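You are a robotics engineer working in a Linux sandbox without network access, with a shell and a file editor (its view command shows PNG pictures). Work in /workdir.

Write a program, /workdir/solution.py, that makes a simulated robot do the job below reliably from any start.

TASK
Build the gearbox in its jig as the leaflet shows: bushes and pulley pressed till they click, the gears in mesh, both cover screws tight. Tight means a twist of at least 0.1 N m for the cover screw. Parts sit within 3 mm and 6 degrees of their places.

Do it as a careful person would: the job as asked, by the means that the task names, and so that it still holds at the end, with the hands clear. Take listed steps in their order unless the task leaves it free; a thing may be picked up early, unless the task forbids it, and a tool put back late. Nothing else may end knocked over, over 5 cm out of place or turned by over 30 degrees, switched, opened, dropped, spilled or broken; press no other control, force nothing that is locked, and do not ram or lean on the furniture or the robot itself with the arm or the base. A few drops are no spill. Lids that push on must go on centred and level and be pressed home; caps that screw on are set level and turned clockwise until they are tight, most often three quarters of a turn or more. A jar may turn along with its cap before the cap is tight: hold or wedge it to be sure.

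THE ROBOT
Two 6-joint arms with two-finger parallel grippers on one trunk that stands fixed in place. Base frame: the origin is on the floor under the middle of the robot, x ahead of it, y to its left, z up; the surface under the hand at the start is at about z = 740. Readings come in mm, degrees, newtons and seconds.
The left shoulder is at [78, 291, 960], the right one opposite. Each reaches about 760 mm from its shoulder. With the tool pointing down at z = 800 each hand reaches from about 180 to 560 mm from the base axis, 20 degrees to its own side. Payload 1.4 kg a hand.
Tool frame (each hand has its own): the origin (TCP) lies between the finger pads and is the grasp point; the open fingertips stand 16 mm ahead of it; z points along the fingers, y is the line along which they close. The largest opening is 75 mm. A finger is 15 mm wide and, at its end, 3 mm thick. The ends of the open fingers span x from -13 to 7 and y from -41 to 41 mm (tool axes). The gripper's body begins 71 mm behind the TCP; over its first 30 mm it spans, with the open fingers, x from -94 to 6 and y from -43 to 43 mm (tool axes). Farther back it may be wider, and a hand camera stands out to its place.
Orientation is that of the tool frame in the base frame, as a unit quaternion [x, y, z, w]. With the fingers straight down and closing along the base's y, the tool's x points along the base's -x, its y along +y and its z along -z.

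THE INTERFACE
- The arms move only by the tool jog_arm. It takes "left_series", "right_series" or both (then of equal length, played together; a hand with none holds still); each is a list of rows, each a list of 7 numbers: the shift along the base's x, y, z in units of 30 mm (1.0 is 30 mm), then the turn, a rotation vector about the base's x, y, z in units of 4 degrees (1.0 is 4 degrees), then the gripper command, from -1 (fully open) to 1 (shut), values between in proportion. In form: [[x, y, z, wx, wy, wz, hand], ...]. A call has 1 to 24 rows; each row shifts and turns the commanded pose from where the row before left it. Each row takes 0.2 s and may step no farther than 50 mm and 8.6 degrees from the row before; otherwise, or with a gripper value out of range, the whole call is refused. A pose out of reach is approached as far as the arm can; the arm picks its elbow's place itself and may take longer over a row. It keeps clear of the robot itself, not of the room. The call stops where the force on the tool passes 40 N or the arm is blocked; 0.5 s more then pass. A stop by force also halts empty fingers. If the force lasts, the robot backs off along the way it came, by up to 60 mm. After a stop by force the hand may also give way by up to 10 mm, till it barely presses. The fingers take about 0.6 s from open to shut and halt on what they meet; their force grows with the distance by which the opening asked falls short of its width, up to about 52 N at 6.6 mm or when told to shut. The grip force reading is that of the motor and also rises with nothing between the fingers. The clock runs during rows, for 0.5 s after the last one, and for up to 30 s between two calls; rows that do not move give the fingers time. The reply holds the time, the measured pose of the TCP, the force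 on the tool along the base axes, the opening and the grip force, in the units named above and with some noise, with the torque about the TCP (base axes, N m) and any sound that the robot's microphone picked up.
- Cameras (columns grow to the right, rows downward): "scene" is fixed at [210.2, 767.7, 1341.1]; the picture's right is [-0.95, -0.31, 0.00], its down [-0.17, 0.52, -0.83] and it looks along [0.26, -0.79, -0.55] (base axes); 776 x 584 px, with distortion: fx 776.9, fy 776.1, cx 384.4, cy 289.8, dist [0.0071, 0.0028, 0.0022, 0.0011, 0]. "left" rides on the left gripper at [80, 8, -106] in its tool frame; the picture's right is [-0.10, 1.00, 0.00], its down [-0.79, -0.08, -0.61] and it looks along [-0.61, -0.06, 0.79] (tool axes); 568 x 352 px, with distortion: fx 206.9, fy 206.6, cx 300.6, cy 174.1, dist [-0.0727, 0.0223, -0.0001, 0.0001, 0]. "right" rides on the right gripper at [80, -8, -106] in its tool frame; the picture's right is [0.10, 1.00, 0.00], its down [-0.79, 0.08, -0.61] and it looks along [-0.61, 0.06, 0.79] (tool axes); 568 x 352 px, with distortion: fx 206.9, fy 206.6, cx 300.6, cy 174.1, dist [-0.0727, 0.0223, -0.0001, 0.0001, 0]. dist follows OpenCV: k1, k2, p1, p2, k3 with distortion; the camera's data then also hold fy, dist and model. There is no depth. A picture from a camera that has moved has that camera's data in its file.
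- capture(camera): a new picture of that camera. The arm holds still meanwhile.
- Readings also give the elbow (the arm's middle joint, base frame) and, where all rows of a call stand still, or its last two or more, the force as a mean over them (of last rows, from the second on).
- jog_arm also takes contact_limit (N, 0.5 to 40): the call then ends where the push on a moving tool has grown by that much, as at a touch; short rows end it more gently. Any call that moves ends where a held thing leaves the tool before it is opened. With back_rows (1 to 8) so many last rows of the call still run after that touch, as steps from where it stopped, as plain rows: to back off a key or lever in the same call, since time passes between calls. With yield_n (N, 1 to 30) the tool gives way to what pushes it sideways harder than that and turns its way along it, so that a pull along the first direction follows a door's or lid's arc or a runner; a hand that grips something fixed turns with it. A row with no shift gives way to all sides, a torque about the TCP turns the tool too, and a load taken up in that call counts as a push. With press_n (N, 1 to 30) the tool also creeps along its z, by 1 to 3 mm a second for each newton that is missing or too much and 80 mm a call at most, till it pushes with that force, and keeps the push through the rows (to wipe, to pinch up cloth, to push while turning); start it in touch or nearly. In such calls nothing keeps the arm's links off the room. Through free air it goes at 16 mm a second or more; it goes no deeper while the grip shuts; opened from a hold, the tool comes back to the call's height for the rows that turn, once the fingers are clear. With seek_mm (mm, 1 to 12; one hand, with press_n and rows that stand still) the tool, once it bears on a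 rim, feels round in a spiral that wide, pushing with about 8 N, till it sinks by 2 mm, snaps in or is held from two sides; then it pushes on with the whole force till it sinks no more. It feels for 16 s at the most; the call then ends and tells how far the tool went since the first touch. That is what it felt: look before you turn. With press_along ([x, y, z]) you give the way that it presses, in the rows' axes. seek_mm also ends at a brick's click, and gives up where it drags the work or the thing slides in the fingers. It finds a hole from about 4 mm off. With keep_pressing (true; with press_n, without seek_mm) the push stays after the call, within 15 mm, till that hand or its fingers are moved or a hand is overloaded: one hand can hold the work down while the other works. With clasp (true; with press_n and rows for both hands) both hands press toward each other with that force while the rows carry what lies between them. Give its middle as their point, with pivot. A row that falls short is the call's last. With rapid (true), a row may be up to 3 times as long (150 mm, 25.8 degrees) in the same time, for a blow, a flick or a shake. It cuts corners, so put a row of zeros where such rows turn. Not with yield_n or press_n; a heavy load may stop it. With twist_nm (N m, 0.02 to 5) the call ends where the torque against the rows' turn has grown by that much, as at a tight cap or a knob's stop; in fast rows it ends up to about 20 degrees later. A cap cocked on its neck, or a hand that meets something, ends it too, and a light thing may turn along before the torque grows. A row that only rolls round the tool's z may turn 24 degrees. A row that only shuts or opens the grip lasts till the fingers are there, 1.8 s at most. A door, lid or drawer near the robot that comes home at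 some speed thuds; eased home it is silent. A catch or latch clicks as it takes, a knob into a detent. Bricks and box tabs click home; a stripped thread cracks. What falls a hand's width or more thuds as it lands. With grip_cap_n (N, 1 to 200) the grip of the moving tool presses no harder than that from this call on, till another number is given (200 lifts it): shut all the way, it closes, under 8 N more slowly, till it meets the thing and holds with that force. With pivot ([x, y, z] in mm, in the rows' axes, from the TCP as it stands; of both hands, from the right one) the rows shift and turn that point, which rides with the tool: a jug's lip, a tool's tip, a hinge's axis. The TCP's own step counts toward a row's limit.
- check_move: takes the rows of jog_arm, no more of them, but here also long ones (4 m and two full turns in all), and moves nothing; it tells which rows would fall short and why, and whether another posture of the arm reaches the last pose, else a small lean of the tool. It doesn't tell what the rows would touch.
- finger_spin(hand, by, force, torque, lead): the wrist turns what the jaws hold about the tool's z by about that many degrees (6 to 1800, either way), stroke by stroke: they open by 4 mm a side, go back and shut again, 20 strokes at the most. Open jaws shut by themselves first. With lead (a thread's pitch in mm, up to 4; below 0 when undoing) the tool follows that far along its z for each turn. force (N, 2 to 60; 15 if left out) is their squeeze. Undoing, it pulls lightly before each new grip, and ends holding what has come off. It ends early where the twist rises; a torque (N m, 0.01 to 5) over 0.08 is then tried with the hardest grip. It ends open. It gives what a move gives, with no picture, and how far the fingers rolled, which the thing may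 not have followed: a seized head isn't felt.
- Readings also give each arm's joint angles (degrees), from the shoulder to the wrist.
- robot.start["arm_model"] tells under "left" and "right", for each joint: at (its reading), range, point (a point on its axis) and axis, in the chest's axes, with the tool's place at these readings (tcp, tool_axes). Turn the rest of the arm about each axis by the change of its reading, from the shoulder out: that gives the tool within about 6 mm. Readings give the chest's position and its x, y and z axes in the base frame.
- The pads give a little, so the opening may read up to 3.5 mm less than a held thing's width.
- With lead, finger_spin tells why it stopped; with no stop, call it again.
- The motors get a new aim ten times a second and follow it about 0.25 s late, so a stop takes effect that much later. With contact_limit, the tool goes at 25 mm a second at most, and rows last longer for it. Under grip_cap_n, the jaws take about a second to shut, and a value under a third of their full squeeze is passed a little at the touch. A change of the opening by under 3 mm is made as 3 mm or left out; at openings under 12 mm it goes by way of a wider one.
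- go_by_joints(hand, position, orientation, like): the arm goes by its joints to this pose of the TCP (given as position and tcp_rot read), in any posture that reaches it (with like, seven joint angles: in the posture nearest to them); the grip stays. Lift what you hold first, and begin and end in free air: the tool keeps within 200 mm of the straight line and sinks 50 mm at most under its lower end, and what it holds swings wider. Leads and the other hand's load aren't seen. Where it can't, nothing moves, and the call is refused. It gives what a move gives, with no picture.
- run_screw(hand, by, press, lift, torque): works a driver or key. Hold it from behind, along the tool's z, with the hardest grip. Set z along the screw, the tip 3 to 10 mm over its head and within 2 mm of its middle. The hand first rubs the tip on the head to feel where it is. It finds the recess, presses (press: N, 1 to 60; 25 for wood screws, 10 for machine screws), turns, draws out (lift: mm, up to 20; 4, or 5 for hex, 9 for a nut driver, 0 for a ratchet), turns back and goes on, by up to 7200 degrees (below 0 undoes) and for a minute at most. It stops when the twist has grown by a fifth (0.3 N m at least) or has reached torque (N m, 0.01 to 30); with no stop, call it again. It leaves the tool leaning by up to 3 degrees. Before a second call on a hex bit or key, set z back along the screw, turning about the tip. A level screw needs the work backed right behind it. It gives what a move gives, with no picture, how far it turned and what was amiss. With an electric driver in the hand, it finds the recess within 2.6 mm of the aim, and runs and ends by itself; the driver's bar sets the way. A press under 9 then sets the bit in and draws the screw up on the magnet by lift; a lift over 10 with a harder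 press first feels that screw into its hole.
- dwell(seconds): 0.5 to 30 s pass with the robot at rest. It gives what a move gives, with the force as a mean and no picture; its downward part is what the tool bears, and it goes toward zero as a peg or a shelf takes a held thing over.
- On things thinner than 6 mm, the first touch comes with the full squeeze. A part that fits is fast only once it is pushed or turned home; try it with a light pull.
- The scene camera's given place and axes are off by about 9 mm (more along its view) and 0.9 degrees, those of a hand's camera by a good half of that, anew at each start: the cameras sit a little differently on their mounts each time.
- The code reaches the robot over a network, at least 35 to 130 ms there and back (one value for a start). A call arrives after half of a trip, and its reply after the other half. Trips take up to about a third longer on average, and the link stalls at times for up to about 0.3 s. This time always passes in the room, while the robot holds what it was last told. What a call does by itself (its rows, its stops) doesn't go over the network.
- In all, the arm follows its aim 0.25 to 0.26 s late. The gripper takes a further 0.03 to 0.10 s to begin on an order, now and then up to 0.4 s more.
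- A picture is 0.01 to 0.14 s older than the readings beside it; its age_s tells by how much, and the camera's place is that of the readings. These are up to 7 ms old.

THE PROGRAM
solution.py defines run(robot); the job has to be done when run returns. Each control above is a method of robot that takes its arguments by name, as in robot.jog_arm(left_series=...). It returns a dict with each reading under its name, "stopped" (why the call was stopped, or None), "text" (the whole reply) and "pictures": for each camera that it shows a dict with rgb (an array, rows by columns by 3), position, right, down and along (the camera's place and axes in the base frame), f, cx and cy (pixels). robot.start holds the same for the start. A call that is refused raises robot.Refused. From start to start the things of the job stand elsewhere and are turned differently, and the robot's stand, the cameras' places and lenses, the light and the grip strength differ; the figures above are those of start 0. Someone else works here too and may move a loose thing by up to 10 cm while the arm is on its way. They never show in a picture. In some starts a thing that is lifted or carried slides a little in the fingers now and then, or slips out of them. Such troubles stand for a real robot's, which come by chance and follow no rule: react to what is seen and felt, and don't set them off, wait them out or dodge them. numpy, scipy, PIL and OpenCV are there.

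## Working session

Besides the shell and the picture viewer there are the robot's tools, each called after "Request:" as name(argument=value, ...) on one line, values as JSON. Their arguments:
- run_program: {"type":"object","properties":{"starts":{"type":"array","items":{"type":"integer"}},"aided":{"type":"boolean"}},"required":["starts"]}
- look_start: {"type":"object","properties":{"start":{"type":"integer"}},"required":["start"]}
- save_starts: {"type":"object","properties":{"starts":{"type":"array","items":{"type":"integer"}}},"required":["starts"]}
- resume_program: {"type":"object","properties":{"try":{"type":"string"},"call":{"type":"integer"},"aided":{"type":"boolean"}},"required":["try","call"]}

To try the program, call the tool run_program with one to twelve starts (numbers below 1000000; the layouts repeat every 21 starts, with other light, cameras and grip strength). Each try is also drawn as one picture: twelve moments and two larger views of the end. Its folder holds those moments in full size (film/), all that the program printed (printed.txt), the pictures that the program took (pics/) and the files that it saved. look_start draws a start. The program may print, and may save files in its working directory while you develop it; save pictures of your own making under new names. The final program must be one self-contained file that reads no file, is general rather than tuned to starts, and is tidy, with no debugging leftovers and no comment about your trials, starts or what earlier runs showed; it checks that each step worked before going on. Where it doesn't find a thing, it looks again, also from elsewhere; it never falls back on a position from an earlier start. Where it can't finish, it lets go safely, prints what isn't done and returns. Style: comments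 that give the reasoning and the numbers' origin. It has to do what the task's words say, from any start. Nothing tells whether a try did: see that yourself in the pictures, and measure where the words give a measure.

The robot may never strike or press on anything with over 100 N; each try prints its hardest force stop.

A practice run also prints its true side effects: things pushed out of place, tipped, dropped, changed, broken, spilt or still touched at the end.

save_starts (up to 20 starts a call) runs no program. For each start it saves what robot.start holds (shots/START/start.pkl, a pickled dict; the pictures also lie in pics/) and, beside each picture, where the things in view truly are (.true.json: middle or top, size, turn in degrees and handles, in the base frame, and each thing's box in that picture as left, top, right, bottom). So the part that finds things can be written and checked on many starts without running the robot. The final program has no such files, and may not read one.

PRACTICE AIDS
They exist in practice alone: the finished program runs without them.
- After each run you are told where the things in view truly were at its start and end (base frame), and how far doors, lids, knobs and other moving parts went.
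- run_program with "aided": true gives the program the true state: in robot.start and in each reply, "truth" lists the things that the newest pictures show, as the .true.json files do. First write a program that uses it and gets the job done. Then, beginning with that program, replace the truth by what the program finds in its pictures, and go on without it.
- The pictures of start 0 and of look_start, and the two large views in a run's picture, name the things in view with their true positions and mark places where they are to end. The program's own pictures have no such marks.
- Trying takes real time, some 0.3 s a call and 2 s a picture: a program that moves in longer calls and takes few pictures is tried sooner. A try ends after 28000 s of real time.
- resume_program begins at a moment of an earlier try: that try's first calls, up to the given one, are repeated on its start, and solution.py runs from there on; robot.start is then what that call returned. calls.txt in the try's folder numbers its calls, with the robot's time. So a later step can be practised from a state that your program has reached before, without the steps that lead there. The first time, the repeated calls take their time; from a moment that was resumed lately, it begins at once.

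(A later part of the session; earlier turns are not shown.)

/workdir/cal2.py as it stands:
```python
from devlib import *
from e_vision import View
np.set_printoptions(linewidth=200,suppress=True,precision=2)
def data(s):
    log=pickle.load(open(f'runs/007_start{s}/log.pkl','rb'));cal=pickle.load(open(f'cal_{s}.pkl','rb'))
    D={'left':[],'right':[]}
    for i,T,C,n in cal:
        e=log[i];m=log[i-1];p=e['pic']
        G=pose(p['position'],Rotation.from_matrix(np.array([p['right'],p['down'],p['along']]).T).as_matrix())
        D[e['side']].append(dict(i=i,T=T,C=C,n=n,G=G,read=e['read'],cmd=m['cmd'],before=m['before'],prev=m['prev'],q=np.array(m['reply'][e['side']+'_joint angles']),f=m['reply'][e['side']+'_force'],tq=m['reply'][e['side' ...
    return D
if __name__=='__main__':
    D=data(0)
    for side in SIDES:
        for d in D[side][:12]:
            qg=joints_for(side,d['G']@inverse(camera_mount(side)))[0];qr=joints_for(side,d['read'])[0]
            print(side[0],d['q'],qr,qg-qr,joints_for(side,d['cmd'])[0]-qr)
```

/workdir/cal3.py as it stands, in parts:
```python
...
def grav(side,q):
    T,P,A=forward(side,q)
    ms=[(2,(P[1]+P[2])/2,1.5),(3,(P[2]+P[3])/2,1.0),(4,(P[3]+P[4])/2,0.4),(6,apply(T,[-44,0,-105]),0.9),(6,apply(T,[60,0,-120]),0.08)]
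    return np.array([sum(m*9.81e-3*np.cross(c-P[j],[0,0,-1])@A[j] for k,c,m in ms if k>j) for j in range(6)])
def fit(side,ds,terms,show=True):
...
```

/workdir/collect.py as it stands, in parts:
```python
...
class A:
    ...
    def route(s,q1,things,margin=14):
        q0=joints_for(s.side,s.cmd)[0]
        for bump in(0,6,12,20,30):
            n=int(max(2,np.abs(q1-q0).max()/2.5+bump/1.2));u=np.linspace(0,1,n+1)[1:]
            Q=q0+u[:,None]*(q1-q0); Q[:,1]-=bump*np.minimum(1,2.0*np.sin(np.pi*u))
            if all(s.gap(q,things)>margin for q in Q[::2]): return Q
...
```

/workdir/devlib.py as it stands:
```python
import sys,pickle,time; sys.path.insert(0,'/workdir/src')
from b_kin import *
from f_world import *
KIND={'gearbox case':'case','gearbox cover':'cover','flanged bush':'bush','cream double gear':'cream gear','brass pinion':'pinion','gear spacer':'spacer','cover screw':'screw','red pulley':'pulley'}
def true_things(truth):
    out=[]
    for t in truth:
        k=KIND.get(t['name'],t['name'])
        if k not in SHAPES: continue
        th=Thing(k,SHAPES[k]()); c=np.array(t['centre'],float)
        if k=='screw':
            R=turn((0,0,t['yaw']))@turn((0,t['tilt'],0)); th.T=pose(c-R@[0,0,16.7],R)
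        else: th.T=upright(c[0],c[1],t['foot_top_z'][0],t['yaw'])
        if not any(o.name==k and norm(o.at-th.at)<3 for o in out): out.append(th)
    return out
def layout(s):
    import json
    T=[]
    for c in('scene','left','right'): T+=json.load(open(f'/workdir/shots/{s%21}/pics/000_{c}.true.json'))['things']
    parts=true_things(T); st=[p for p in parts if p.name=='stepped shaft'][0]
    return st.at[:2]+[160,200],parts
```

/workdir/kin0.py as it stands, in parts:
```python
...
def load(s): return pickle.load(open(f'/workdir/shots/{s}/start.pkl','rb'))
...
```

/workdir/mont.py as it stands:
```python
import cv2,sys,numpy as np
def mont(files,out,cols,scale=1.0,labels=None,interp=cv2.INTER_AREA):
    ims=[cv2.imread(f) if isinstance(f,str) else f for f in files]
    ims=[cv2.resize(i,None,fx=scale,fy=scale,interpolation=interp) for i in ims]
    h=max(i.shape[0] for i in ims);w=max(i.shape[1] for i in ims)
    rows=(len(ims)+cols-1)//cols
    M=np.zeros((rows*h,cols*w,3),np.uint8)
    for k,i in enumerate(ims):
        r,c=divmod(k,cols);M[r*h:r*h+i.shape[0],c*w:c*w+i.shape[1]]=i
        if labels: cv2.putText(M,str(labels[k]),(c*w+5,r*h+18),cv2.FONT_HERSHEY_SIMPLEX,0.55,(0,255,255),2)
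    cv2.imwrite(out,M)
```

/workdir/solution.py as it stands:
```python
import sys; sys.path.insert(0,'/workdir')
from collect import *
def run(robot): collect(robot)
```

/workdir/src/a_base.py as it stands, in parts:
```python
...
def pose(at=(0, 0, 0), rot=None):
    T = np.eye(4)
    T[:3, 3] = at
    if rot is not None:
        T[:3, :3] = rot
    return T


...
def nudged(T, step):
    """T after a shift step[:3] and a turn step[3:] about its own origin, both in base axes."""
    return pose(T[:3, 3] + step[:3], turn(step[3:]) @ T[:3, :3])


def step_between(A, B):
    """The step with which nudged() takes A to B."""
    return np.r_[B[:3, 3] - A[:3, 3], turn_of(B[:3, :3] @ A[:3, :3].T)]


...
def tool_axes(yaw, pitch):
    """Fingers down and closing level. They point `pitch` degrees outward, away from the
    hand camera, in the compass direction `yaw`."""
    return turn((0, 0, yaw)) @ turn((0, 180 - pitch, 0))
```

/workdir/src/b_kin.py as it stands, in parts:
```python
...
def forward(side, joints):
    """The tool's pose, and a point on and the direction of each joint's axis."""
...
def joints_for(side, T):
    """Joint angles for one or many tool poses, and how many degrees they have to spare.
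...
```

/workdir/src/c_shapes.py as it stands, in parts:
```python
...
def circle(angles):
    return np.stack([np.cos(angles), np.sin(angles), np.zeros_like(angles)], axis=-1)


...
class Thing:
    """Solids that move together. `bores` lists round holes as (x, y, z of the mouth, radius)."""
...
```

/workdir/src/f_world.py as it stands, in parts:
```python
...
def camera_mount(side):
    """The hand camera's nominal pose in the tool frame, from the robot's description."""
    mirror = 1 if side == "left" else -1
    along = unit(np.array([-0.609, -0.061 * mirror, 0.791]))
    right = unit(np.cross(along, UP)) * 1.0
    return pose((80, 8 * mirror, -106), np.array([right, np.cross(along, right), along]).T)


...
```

View /workdir/v/a.png

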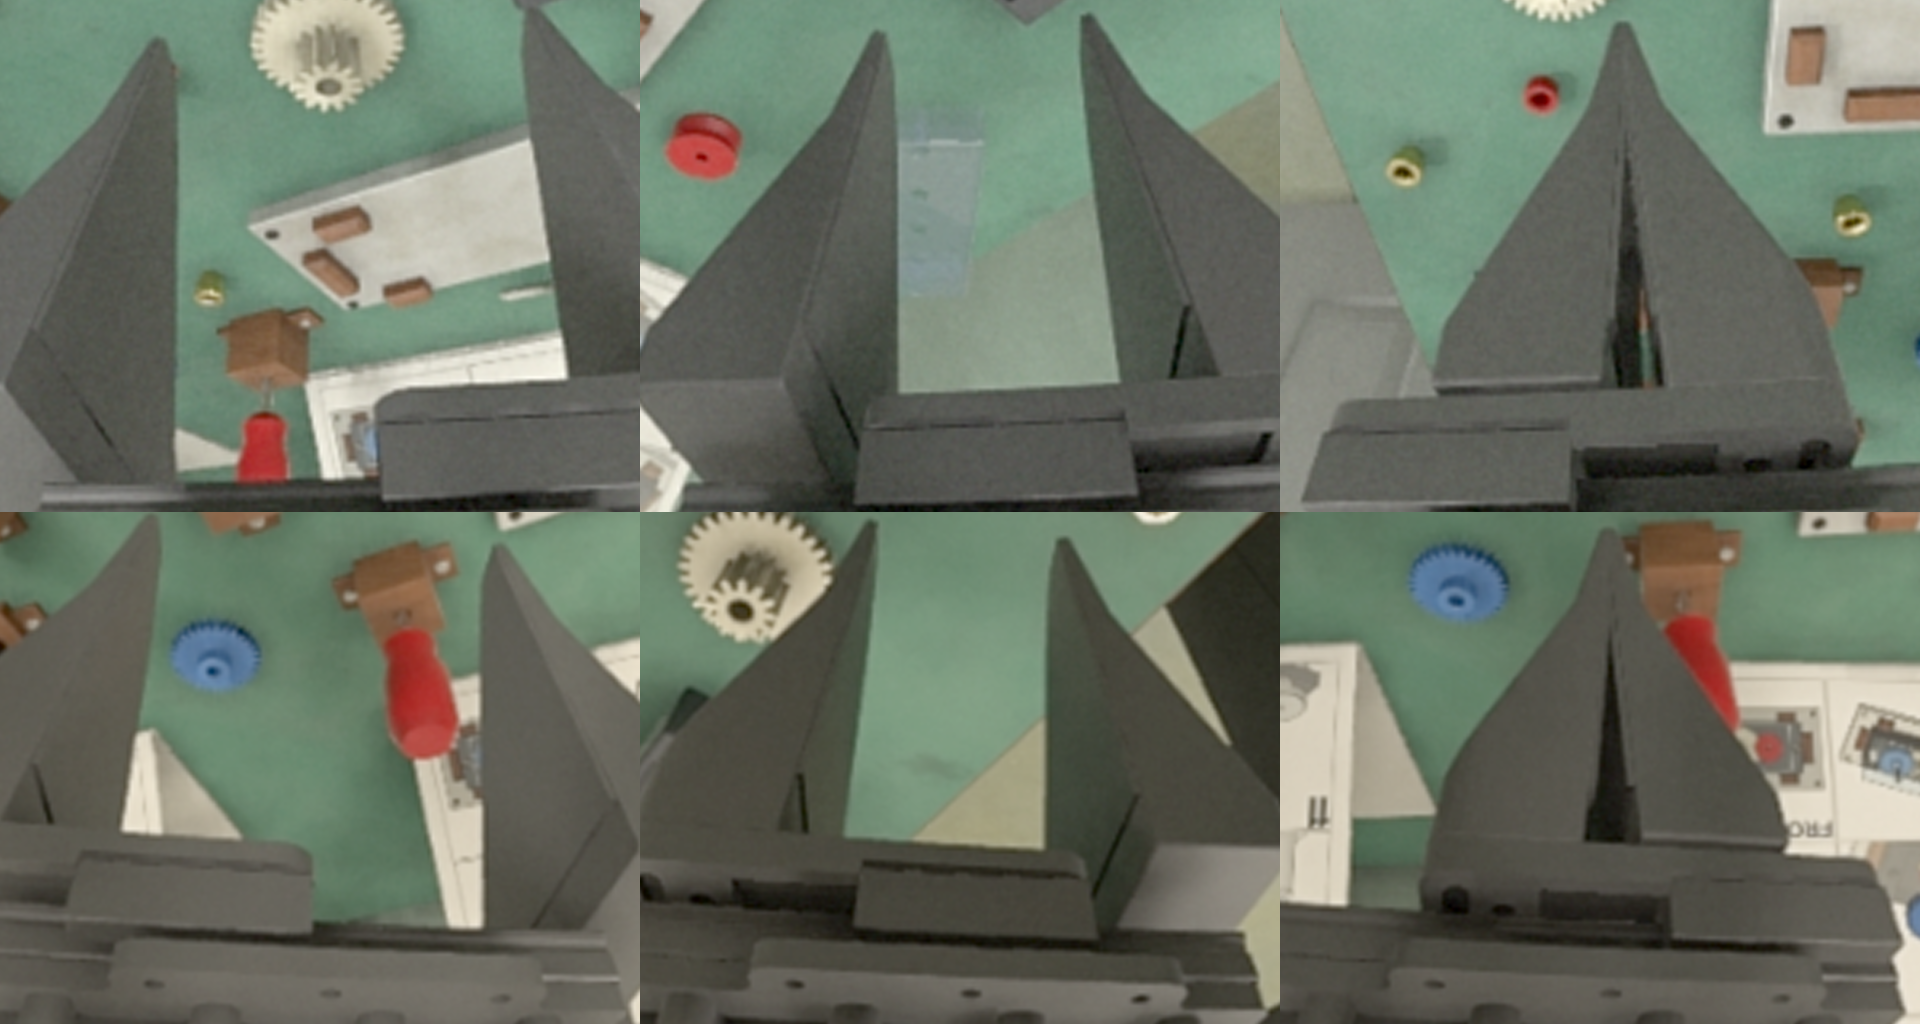

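```bash
cd /workdir; cat > lag.py <<'E'
from cal3 import *
import matplotlib; matplotlib.use('Agg'); import matplotlib.pyplot as plt
fig,ax=plt.subplots(4,6,figsize=(19,11))
for r,(s,side) in enumerate([(0,'left'),(0,'right'),(1,'left'),(19,'right')]):
    log=pickle.load(open(f'runs/007_start{s}/log.pkl','rb'))
    ms=[e for e in log if e['kind']=='move' and e['side']==side]
    L=[]
    for a,e in zip(ms,ms[1:]):
        qc=joints_for(side,e['cmd'])[0];qr=joints_for(side,e['read'])[0];qb=joints_for(side,e['before'])[0]
        big=e['prev'] is not None
        d=(qc-e['prev']) if big else qr-qb
        L.append(np.r_[qc-qr,d,grav(side,qr),big])
    L=np.array(L);big=L[:,-1]>0
    for j in range(6):
        ax[r,j].scatter(L[big,6+j],L[big,j],c=L[big,12+j],s=14);ax[r,j].scatter(L[~big,6+j],L[~big,j],c='r',marker='x',s=14);ax[r,j].grid();ax[r,j].set_title(f'{s}{side} j{j+1}')
plt.tight_layout();plt.savefig('v/a.png',dpi=90)
E
python lag.py
```

```text
Traceback (most recent call last):
  File "/workdir/lag.py", line 2, in <module>
    import matplotlib; matplotlib.use('Agg'); import matplotlib.pyplot as plt
    ^^^^^^^^^^^^^^^^^
ModuleNotFoundError: No module named 'matplotlib'
```

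View /workdir/v/a.png

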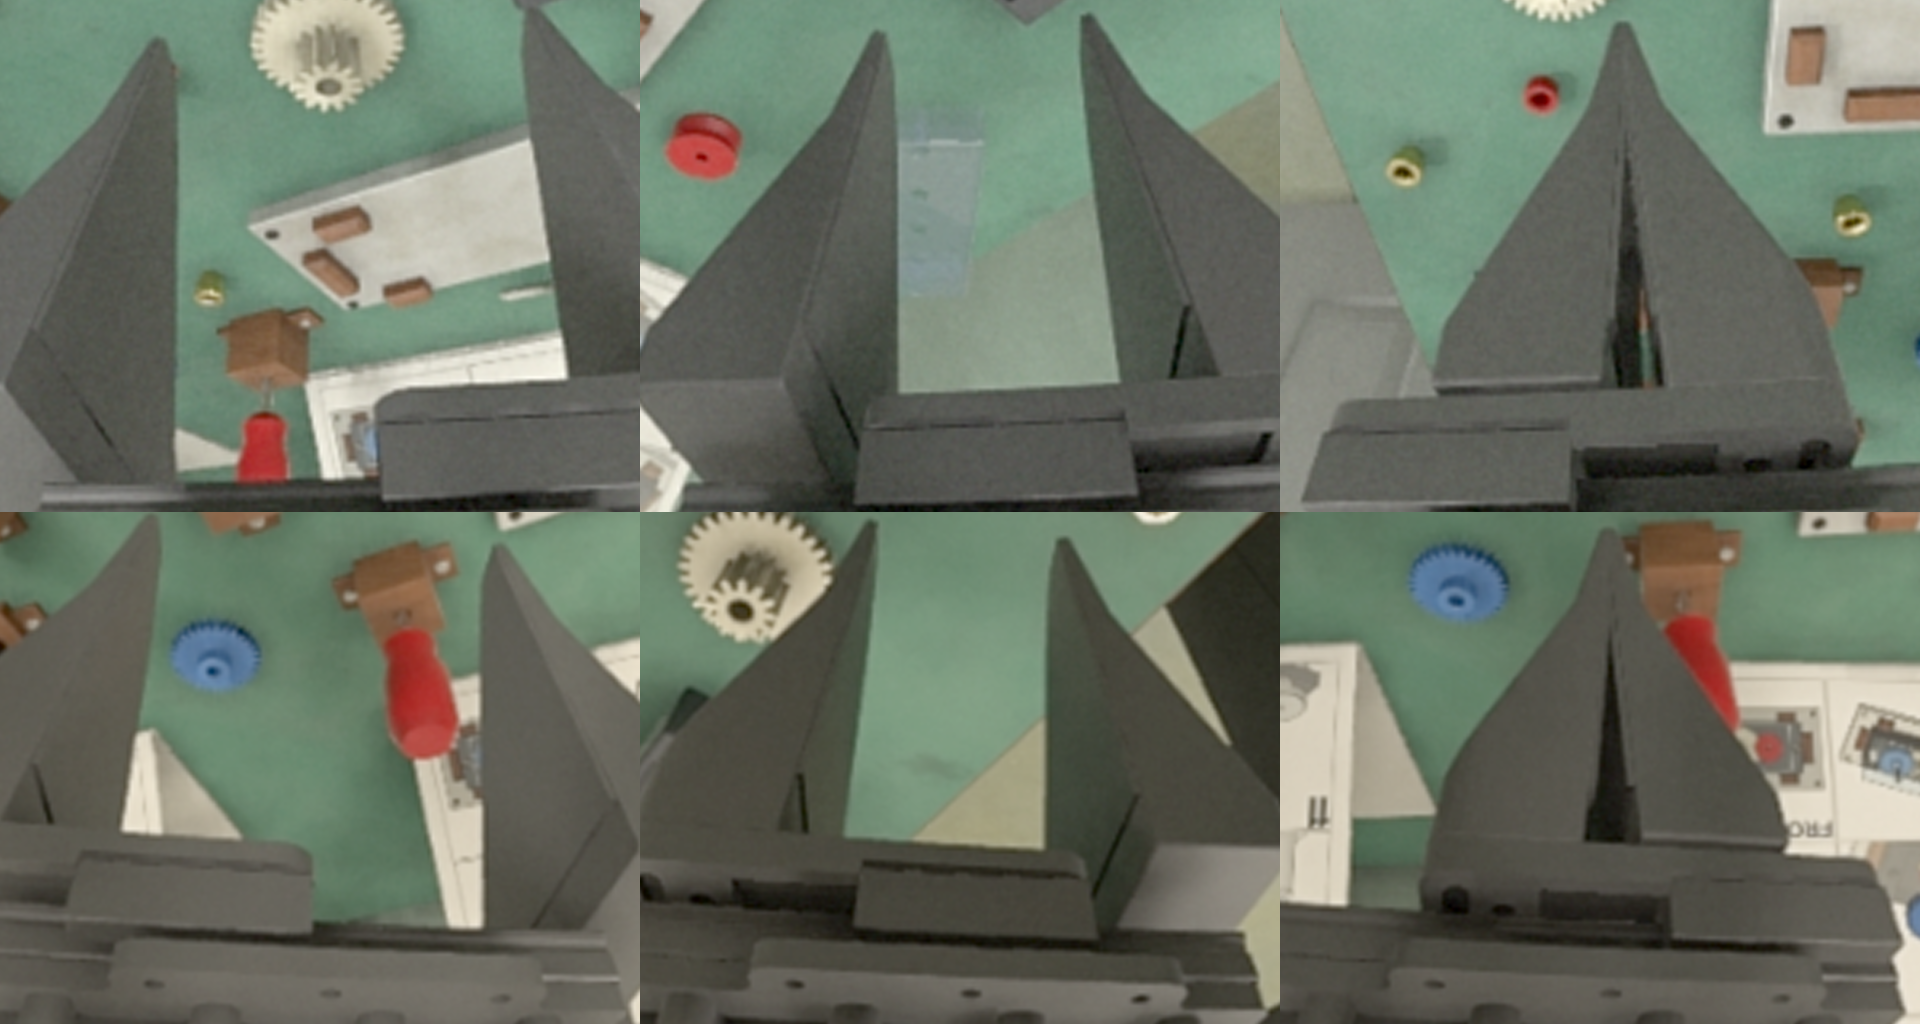

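```bash
cd /workdir; cat > plot.py <<'E'
import cv2,numpy as np
from mont import mont
COL=[(200,60,0),(0,0,220),(0,150,0),(180,0,180),(0,140,220),(80,80,80),(160,160,0)]
def plot(series,title='',w=400,h=260,line=True,equal=False):
    im=np.full((h,w,3),255,np.uint8);A=np.vstack([np.c_[x,y] for x,y in series if len(x)]);lo,hi=A.min(0),A.max(0)
    if equal: m=(lo+hi)/2;s=max((hi-lo)/[w-45,h-35]);lo,hi=m-s*np.array([w-45,h-35])/2,m+s*np.array([w-45,h-35])/2
    pad=(hi-lo)*.04+1e-6;lo=lo-pad;hi=hi+pad
    P=lambda x,y:(int(38+(x-lo[0])/(hi[0]-lo[0])*(w-45)),int(h-16-(y-lo[1])/(hi[1]-lo[1])*(h-35)))
    for k in(0,1):
        st=10**np.floor(np.log10((hi[k]-lo[k])/3));st*=[1,2,5,10][np.searchsorted([1.5,3.5,7.5],(hi[k]-lo[k])/5/st)]
        for t in np.arange(np.ceil(lo[k]/st),hi[k]/st)*st:
            a,b=(P(t,lo[1]),P(t,hi[1])) if k==0 else(P(lo[0],t),P(hi[0],t));cv2.line(im,a,b,(225,)*3)
            cv2.putText(im,'%g'%round(t,6),(a[0]-8,h-3) if k==0 else(1,a[1]+4),0,.35,(0,0,0),1,16)
    for i,(x,y) in enumerate(series):
        p=[P(a,b) for a,b in zip(x,y)]
        if line and len(p)>1: cv2.polylines(im,[np.array(p)],False,COL[i%7],1,16)
        for q in p: cv2.circle(im,q,2,COL[i%7],-1,16)
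    cv2.putText(im,title,(42,13),0,.45,(0,0,0),1,16);return im
E
cat > ex1.py <<'E'
from collect import *
def run(robot):
    log=[];a=A(robot,'left',log);out=[]
    q0=joints_for('left',pose((520,60,860),tool_axes(-25,30)))[0]
    a.run(a.route(q0,[Thing('b',[box((0,900),(-900,900),(0,740),GREEN)],pose())]),hold=2)
    def go(q,hold=0):
        a.run([q],hold=hold);out.append((tag,q.copy(),joints_for('left',a.read)[0],np.array(a.last['left_joint angles']),a.last['left_force'],a.last['time_s']))
    for j in range(6):
        tag=j;q=q0.copy()
        for d in[.15]*10+[-.15]*16+[.15]*8:
            q[j]+=d;go(q)
    tag=6
    for k in range(12): go(q0)
    tag=7
    for k in range(6): go(q0,8)
    pickle.dump(out,open('log.pkl','wb'))
E
echo "import sys; sys.path.insert(0,'/workdir')
from ex1 import run" > solution.py
```

```text
(no output)
```

Request:
run_program(starts=[0], aided=true)

```text
start 0: the program ran to its end; ended at 182 s after 223 calls; force stops 0; side effects: none; picture: runs/008_start0/film.png
truly, at the start (base frame, mm): gearbox case middle [391.0, 157.0, 753.0], turned -94.0 degrees; stepped shaft middle [380.0, -160.0, 774.0], turned -90.0 degrees; short shaft middle [415.0, -160.0, 767.0], turned -90.0 degrees; black shaft middle [450.0, -160.0, 777.0], turned -90.0 degrees; brass pinion middle [394.0, -211.0, 753.0], turned 7.0 degrees; cream double gear middle [415.0, 25.0, 753.0], turned 174.0 degrees; gear spacer middle [403.0, -34.0, 744.0], turned 98.0 degrees; blue gear middle [612.0, -216.0, 748.0], turned -130.0 degrees; gearbox cover middle [556.0, 287.0, 751.0], turned 40.0 degrees; flanged bush middle [338.0, -68.0, 747.0], turned -143.0 degrees; flanged bush middle [347.0, 279.0, 747.0], turned 52.0 degrees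; flanged bush middle [534.0, -105.0, 747.0], turned -109.0 degrees; cover screw middle [457.0, 132.0, 744.0], turned 156.0 degrees; cover screw middle [626.0, 36.0, 744.0], turned -154.0 degrees; red pulley middle [584.0, 177.0, 747.0], turned 82.0 degrees; long socket screw middle [384.0, -272.0, 806.0], turned -90.0 degrees
truly, at the end (base frame, mm): gearbox case middle [391.0, 157.0, 753.0], turned -94.0 degrees; stepped shaft middle [380.0, -160.0, 774.0], turned -90.0 degrees; short shaft middle [415.0, -160.0, 767.0], turned -90.0 degrees; black shaft middle [450.0, -160.0, 777.0], turned -90.0 degrees; brass pinion middle [394.0, -211.0, 753.0], turned 7.0 degrees; cream double gear middle [415.0, 25.0, 753.0], turned 174.0 degrees; gear spacer middle [403.0, -34.0, 744.0], turned 98.0 degrees; blue gear middle [612.0, -216.0, 748.0], turned -130.0 degrees; gearbox cover middle [556.0, 287.0, 751.0], turned 40.0 degrees; flanged bush middle [338.0, -68.0, 747.0], turned -143.0 degrees; flanged bush middle [347.0, 279.0, 747.0], turned 52.0 degrees; flanged bush middle [534.0, -105.0, 747.0], turned -109.0 degrees; cover screw middle [457.0, 132.0, 744.0], turned 156.0 degrees; cover screw middle [626.0, 36.0, 744.0], turned -154.0 degrees; red pulley middle [584.0, 177.0, 747.0], turned 82.0 degrees; red cross screwdriver middle [599.0, -110.0, 797.0], turned -90.0 degrees
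```

```bash
cd /workdir; cat > t.py <<'E'
from devlib import *
from plot import *
np.set_printoptions(linewidth=200,suppress=True,precision=2)
o=pickle.load(open('runs/008_start0/log.pkl','rb'));ims=[]
for j in range(6):
    R=[r for r in o if r[0]==j];c=np.array([r[1] for r in R]);q=np.array([r[2] for r in R]);J=np.array([r[3][[0,1,3,4,5,6]]*[-1,1,1,1,1,1]-[0,0,0,0,90,0] for r in R])
    ims.append(plot([(c[:,j]-c[0,j],q[:,j]-c[0,j]),(c[:,j]-c[0,j],J[:,j]-c[0,j])],f'j{j+1}'))
for k in(6,7):
    for r in o:
        if r[0]==k: print(k,r[2]-r[1],forward('left',r[2])[0][:3,3],r[4],r[5])
allq=np.array([r[2]-r[1] for r in o])
ims.append(plot([(np.arange(len(o)),allq[:,j]) for j in range(3)]));ims.append(plot([(np.arange(len(o)),allq[:,j]) for j in range(3,6)]))
mont(ims,'v/a.png',4)
E
python t.py
```

```text
6 [ 0.05  0.05  0.05 -0.15 -0.18 -0.23] [520.3  60.  859.5] [-0.1, 0.5, 0.0] 159.3
6 [ 0.05  0.05  0.05 -0.15 -0.18 -0.23] [520.3  60.  859.5] [0.8, 0.4, 0.8] 160.0
6 [ 0.05  0.05  0.05 -0.15 -0.18 -0.23] [520.3  60.  859.5] [0.1, -0.6, -1.1] 160.8
6 [ 0.05  0.05  0.05 -0.15 -0.18 -0.23] [520.3  60.  859.5] [0.7, -0.1, 0.6] 161.5
6 [ 0.05  0.05  0.05 -0.15 -0.18 -0.23] [520.3  60.  859.5] [-0.1, -0.4, -0.1] 162.3
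6 [ 0.05  0.05  0.05 -0.15 -0.18 -0.23] [520.3  60.  859.5] [-0.1, -0.5, 0.1] 163.0
6 [ 0.05  0.05  0.05 -0.15 -0.18 -0.23] [520.3  60.  859.5] [0.1, 0.2, -0.4] 163.8
6 [ 0.05  0.05  0.05 -0.15 -0.18 -0.23] [520.3  60.  859.5] [-0.2, -0.5, 0.0] 164.6
6 [ 0.06  0.07  0.01 -0.14 -0.18 -0.24] [520.4  60.  859.5] [0.1, -0.1, -0.5] 165.3
6 [ 0.06  0.07  0.01 -0.14 -0.18 -0.24] [520.4  60.  859.5] [0.2, 0.0, 0.6] 166.1
6 [ 0.06  0.07  0.01 -0.14 -0.18 -0.24] [520.4  60.  859.5] [0.4, 0.0, -0.7] 166.8
6 [ 0.06  0.07  0.01 -0.14 -0.18 -0.24] [520.4  60.  859.5] [0.2, 0.4, 0.1] 167.6
7 [ 0.06  0.07  0.01 -0.14 -0.18 -0.24] [520.4  60.  859.5] [0.6, -0.5, 0.8] 169.9
7 [ 0.06  0.06  0.   -0.12 -0.18 -0.24] [520.4  60.  859.6] [0.0, 0.5, -0.4] 172.3
7 [ 0.06  0.06  0.   -0.12 -0.18 -0.24] [520.4  60.  859.6] [-1.0, 0.0, -1.5] 174.6
7 [ 0.06  0.06  0.   -0.12 -0.18 -0.24] [520.4  60.  859.6] [0.8, -0.7, 0.3] 177.0
7 [ 0.06  0.06  0.   -0.12 -0.18 -0.24] [520.4  60.  859.6] [0.7, 0.0, -0.2] 179.3
7 [ 0.06  0.06  0.   -0.12 -0.18 -0.24] [520.4  60.  859.6] [-1.0, 0.2, 1.1] 181.7
```

View /workdir/v/a.png

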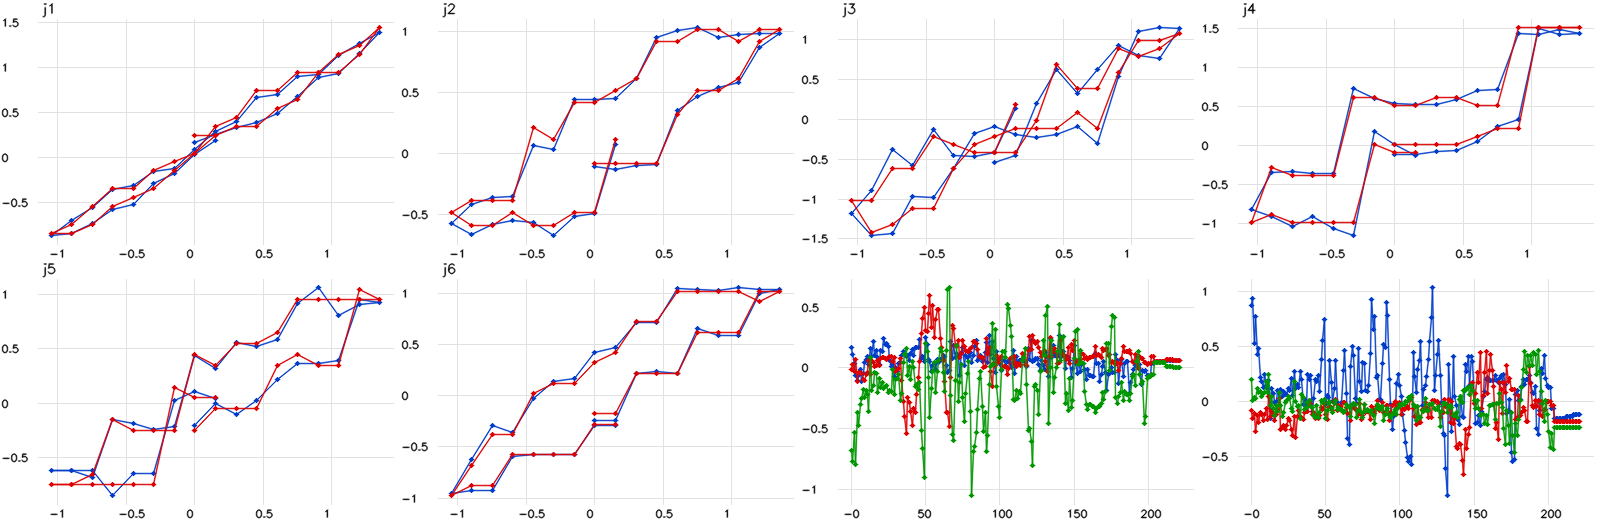

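```bash
cd /workdir; cat > t.py <<'E'
from devlib import *
from plot import *
np.set_printoptions(linewidth=200,suppress=True,precision=2)
o=pickle.load(open('runs/008_start0/log.pkl','rb'));ims=[]
E=np.array([step_between(forward('left',r[1])[0],forward('left',r[2])[0]) for r in o]);n=np.arange(len(o))
J=np.array([r[3][[0,1,3,4,5,6]]*[-1,1,1,1,1,1]-[0,0,0,0,90,0]-r[1] for r in o])
ims=[plot([(n,E[:,j]) for j in range(3)],'xyz',1800,300),plot([(n,J[:,j]) for j in range(3)],'j123',1800,300),plot([(n,J[:,j]) for j in range(3,6)],'j456',1800,300)]
mont(ims,'v/a.png',1)
E
python t.py
```

```text
(no output)
```

View /workdir/v/a.png

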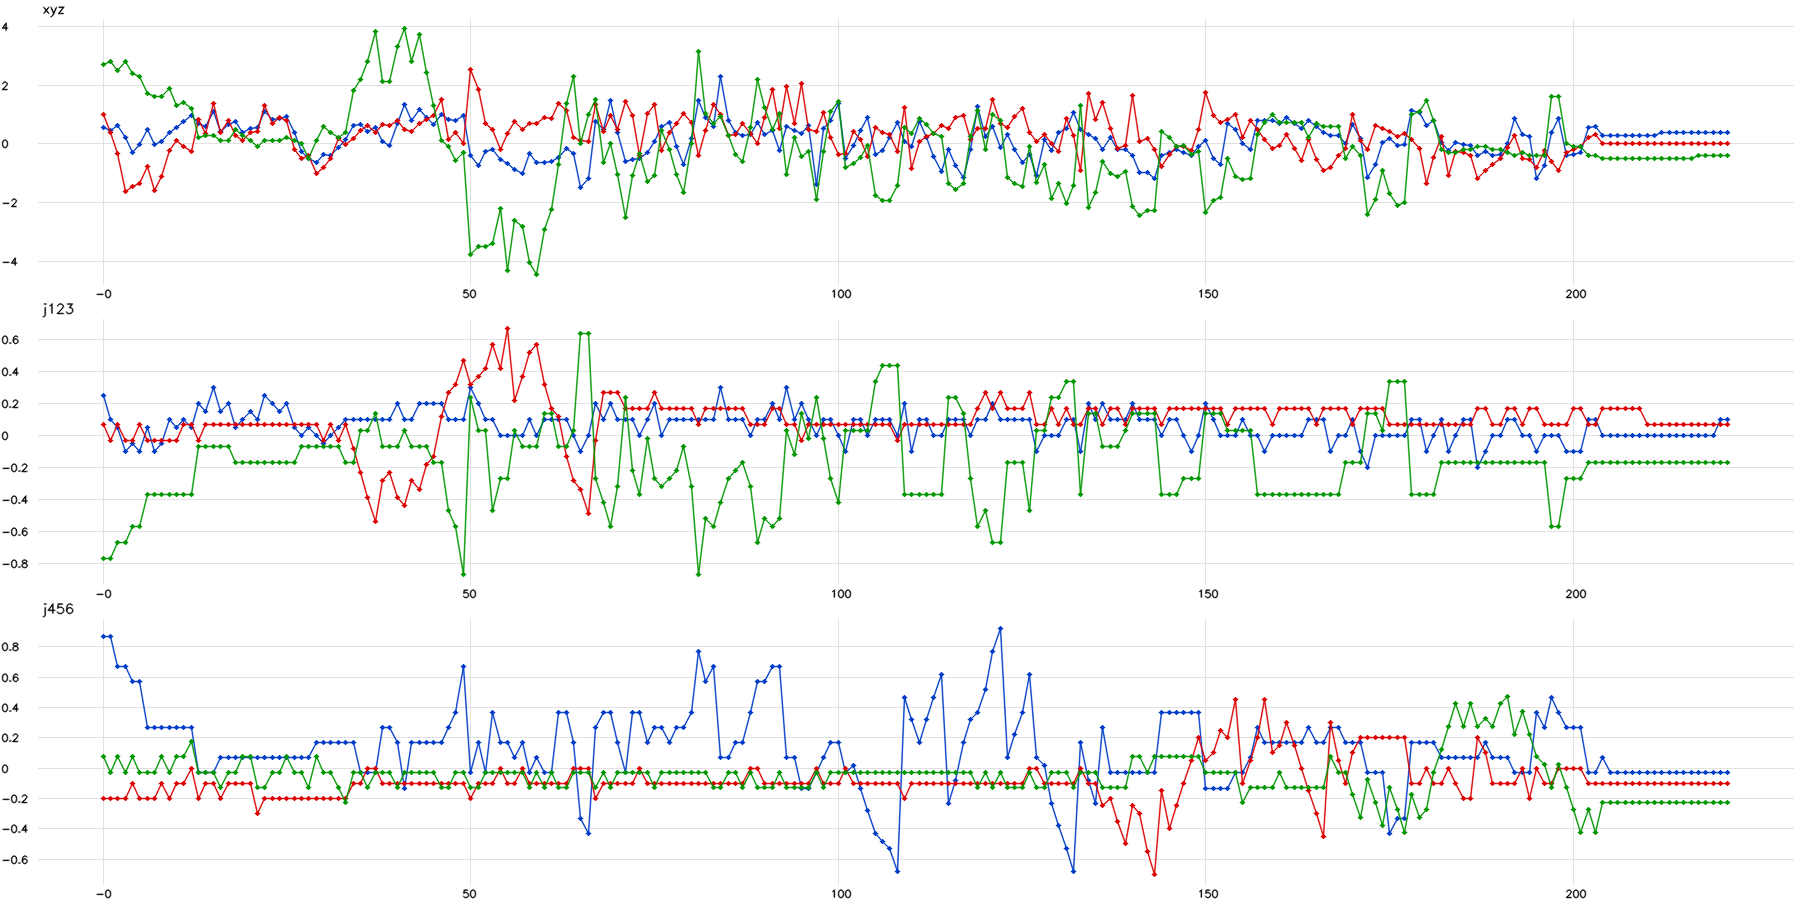

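```bash
cd /workdir
cat > t.py <<'E'
from cal3 import *
import io,contextlib
for mode in('G','read','q','G+read','all'):
    R=[];cost=0;P=[]
    for s in(0,1,19,5):
        D=data(s)
        for side in SIDES:
            ds=[d for d in D[side] if d['n']>200];M=camera_mount(side)
            for d in ds:
                sg=-1 if side=='left' else 1
                q=d['q'][[0,1,3,4,5,6]]*[sg,1,1,1,-sg,-sg]-[0,0,0,0,-90*sg,0]
                a,b,c=d['G'],d['read']@M,forward(side,q)[0]@M
                d['G']={'G':a,'read':b,'q':c,'G+read':nudged(a,step_between(a,b)/2),'all':nudged(a,(step_between(a,b)+step_between(a,c))/3)}[mode]
            with contextlib.redirect_stdout(io.StringIO()): x,E=fit(side,ds,['off','mount','grav','dir','base'],False)
            sd=np.array([np.sqrt(np.diag(d['C']))[:3].max() for d in ds]);R.append(E[sd<0.3])
            P+=[(E[i-1],E[i]) for i,d in enumerate(ds) if d['tag']=='small' and ds[i-1]['i']==d['i']-6 and sd[i]<.4]
    R=np.vstack(R);P=np.array(P);print(mode,len(R),np.median(np.abs(R),0)*1.48,'pair diff',np.median(np.abs(P[:,0]-P[:,1]),0)*1.48/1.414,len(P))
E
python t.py; head -c 900 runs/007_start0/pics/005_left.json
```

```text
G 94 [0.4  0.41 0.28 0.04 0.06 0.09] pair diff [0.47 0.61 0.22 0.04 0.05 0.07] 27
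read 94 [0.29 0.38 0.32 0.07 0.07 0.09] pair diff [0.49 0.75 0.12 0.06 0.06 0.12] 27
q 94 [0.35 0.46 0.41 0.07 0.08 0.08] pair diff [0.49 0.62 0.37 0.04 0.06 0.07] 27
G+read 94 [0.32 0.39 0.28 0.05 0.07 0.09] pair diff [0.43 0.7  0.14 0.04 0.05 0.09] 27
all 94 [0.29 0.39 0.31 0.05 0.07 0.08] pair diff [0.47 0.74 0.17 0.05 0.04 0.09] 27
{"position": [341.6, 200.0, 889.6], "right": [-0.2273, 0.973, 0.0398], "down": [0.4101, 0.0587, 0.9101], "along": [0.8832, 0.2232, -0.4123], "f": 206.9, "cx": 300.6, "cy": 174.1, "fy": 206.6, "dist": [-0.0727, 0.0223, -0.0001, 0.0001, 0], "model": "radial", "age_s": 0.04}
```

```bash
cd /workdir; cat > lag.py <<'E'
from cal3 import *
from plot import *
ims=[]
for grp in([(0,'left'),(0,'right'),(1,'left'),(1,'right')],[(19,'left'),(19,'right'),(5,'left'),(5,'right')]):
  S=[]
  for s,side in grp:
    log=pickle.load(open(f'runs/007_start{s}/log.pkl','rb'))
    L=[]
    for e in [e for e in log if e['kind']=='move' and e['side']==side and e['prev'] is not None]:
        qc=joints_for(side,e['cmd'])[0];qr=joints_for(side,e['read'])[0]
        L.append(np.r_[qc-qr,qc-e['prev']])
    S.append(np.array(L))
  for j in range(6): ims.append(plot([(L[:,6+j],L[:,j]) for L in S],f'j{j+1} lag vs last step',310,260,line=False))
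mont(ims,'v/a.png',6)
print([e for e in log if e['kind']=='move'][5]['reply']['text'])
E
python lag.py
```

```text
time_s: 16.3
left_position: [391.1, 30.1, 803.2]
left_tcp_rot: [0.205, 0.95, -0.049, 0.228]
left_force: [0.5, 0.2, -0.2]
left_mean force: [1.22, -0.63, -0.1]
left_ft_torque: [0.01, 0.01, 0.0]
left_opening: 0.0
left_grasp_force: 36.7
left_joint angles: [40.6, 31.0, 0.0, 108.8, 14.2, 97.4, 14.5]
left_elbow: [177.9, 198.8, 1186.0]
right_position: [351.4, -324.8, 992.4]
right_tcp_rot: [0.044, 0.995, -0.004, 0.084]
right_force: [0.5, 0.0, 0.2]
right_mean force: [0.68, 0.29, 0.43]
right_ft_torque: [0.0, 0.0, -0.01]
right_opening: 75.0
right_grasp_force: 0.0
right_joint angles: [-4.9, 5.2, 0.0, 95.4, 69.8, 90.0, 0.2]
right_elbow: [104.1, -304.0, 1223.0]
left joints allow a turn about the tool's z of: [140.0, -100.0]
chest position: [0.0, -0.0, 960.0]
chest axes: [[1.0, 0.0, 0.0], [0.0, 1.0, 0.0], [0.0, 0.0, 1.0]]
```

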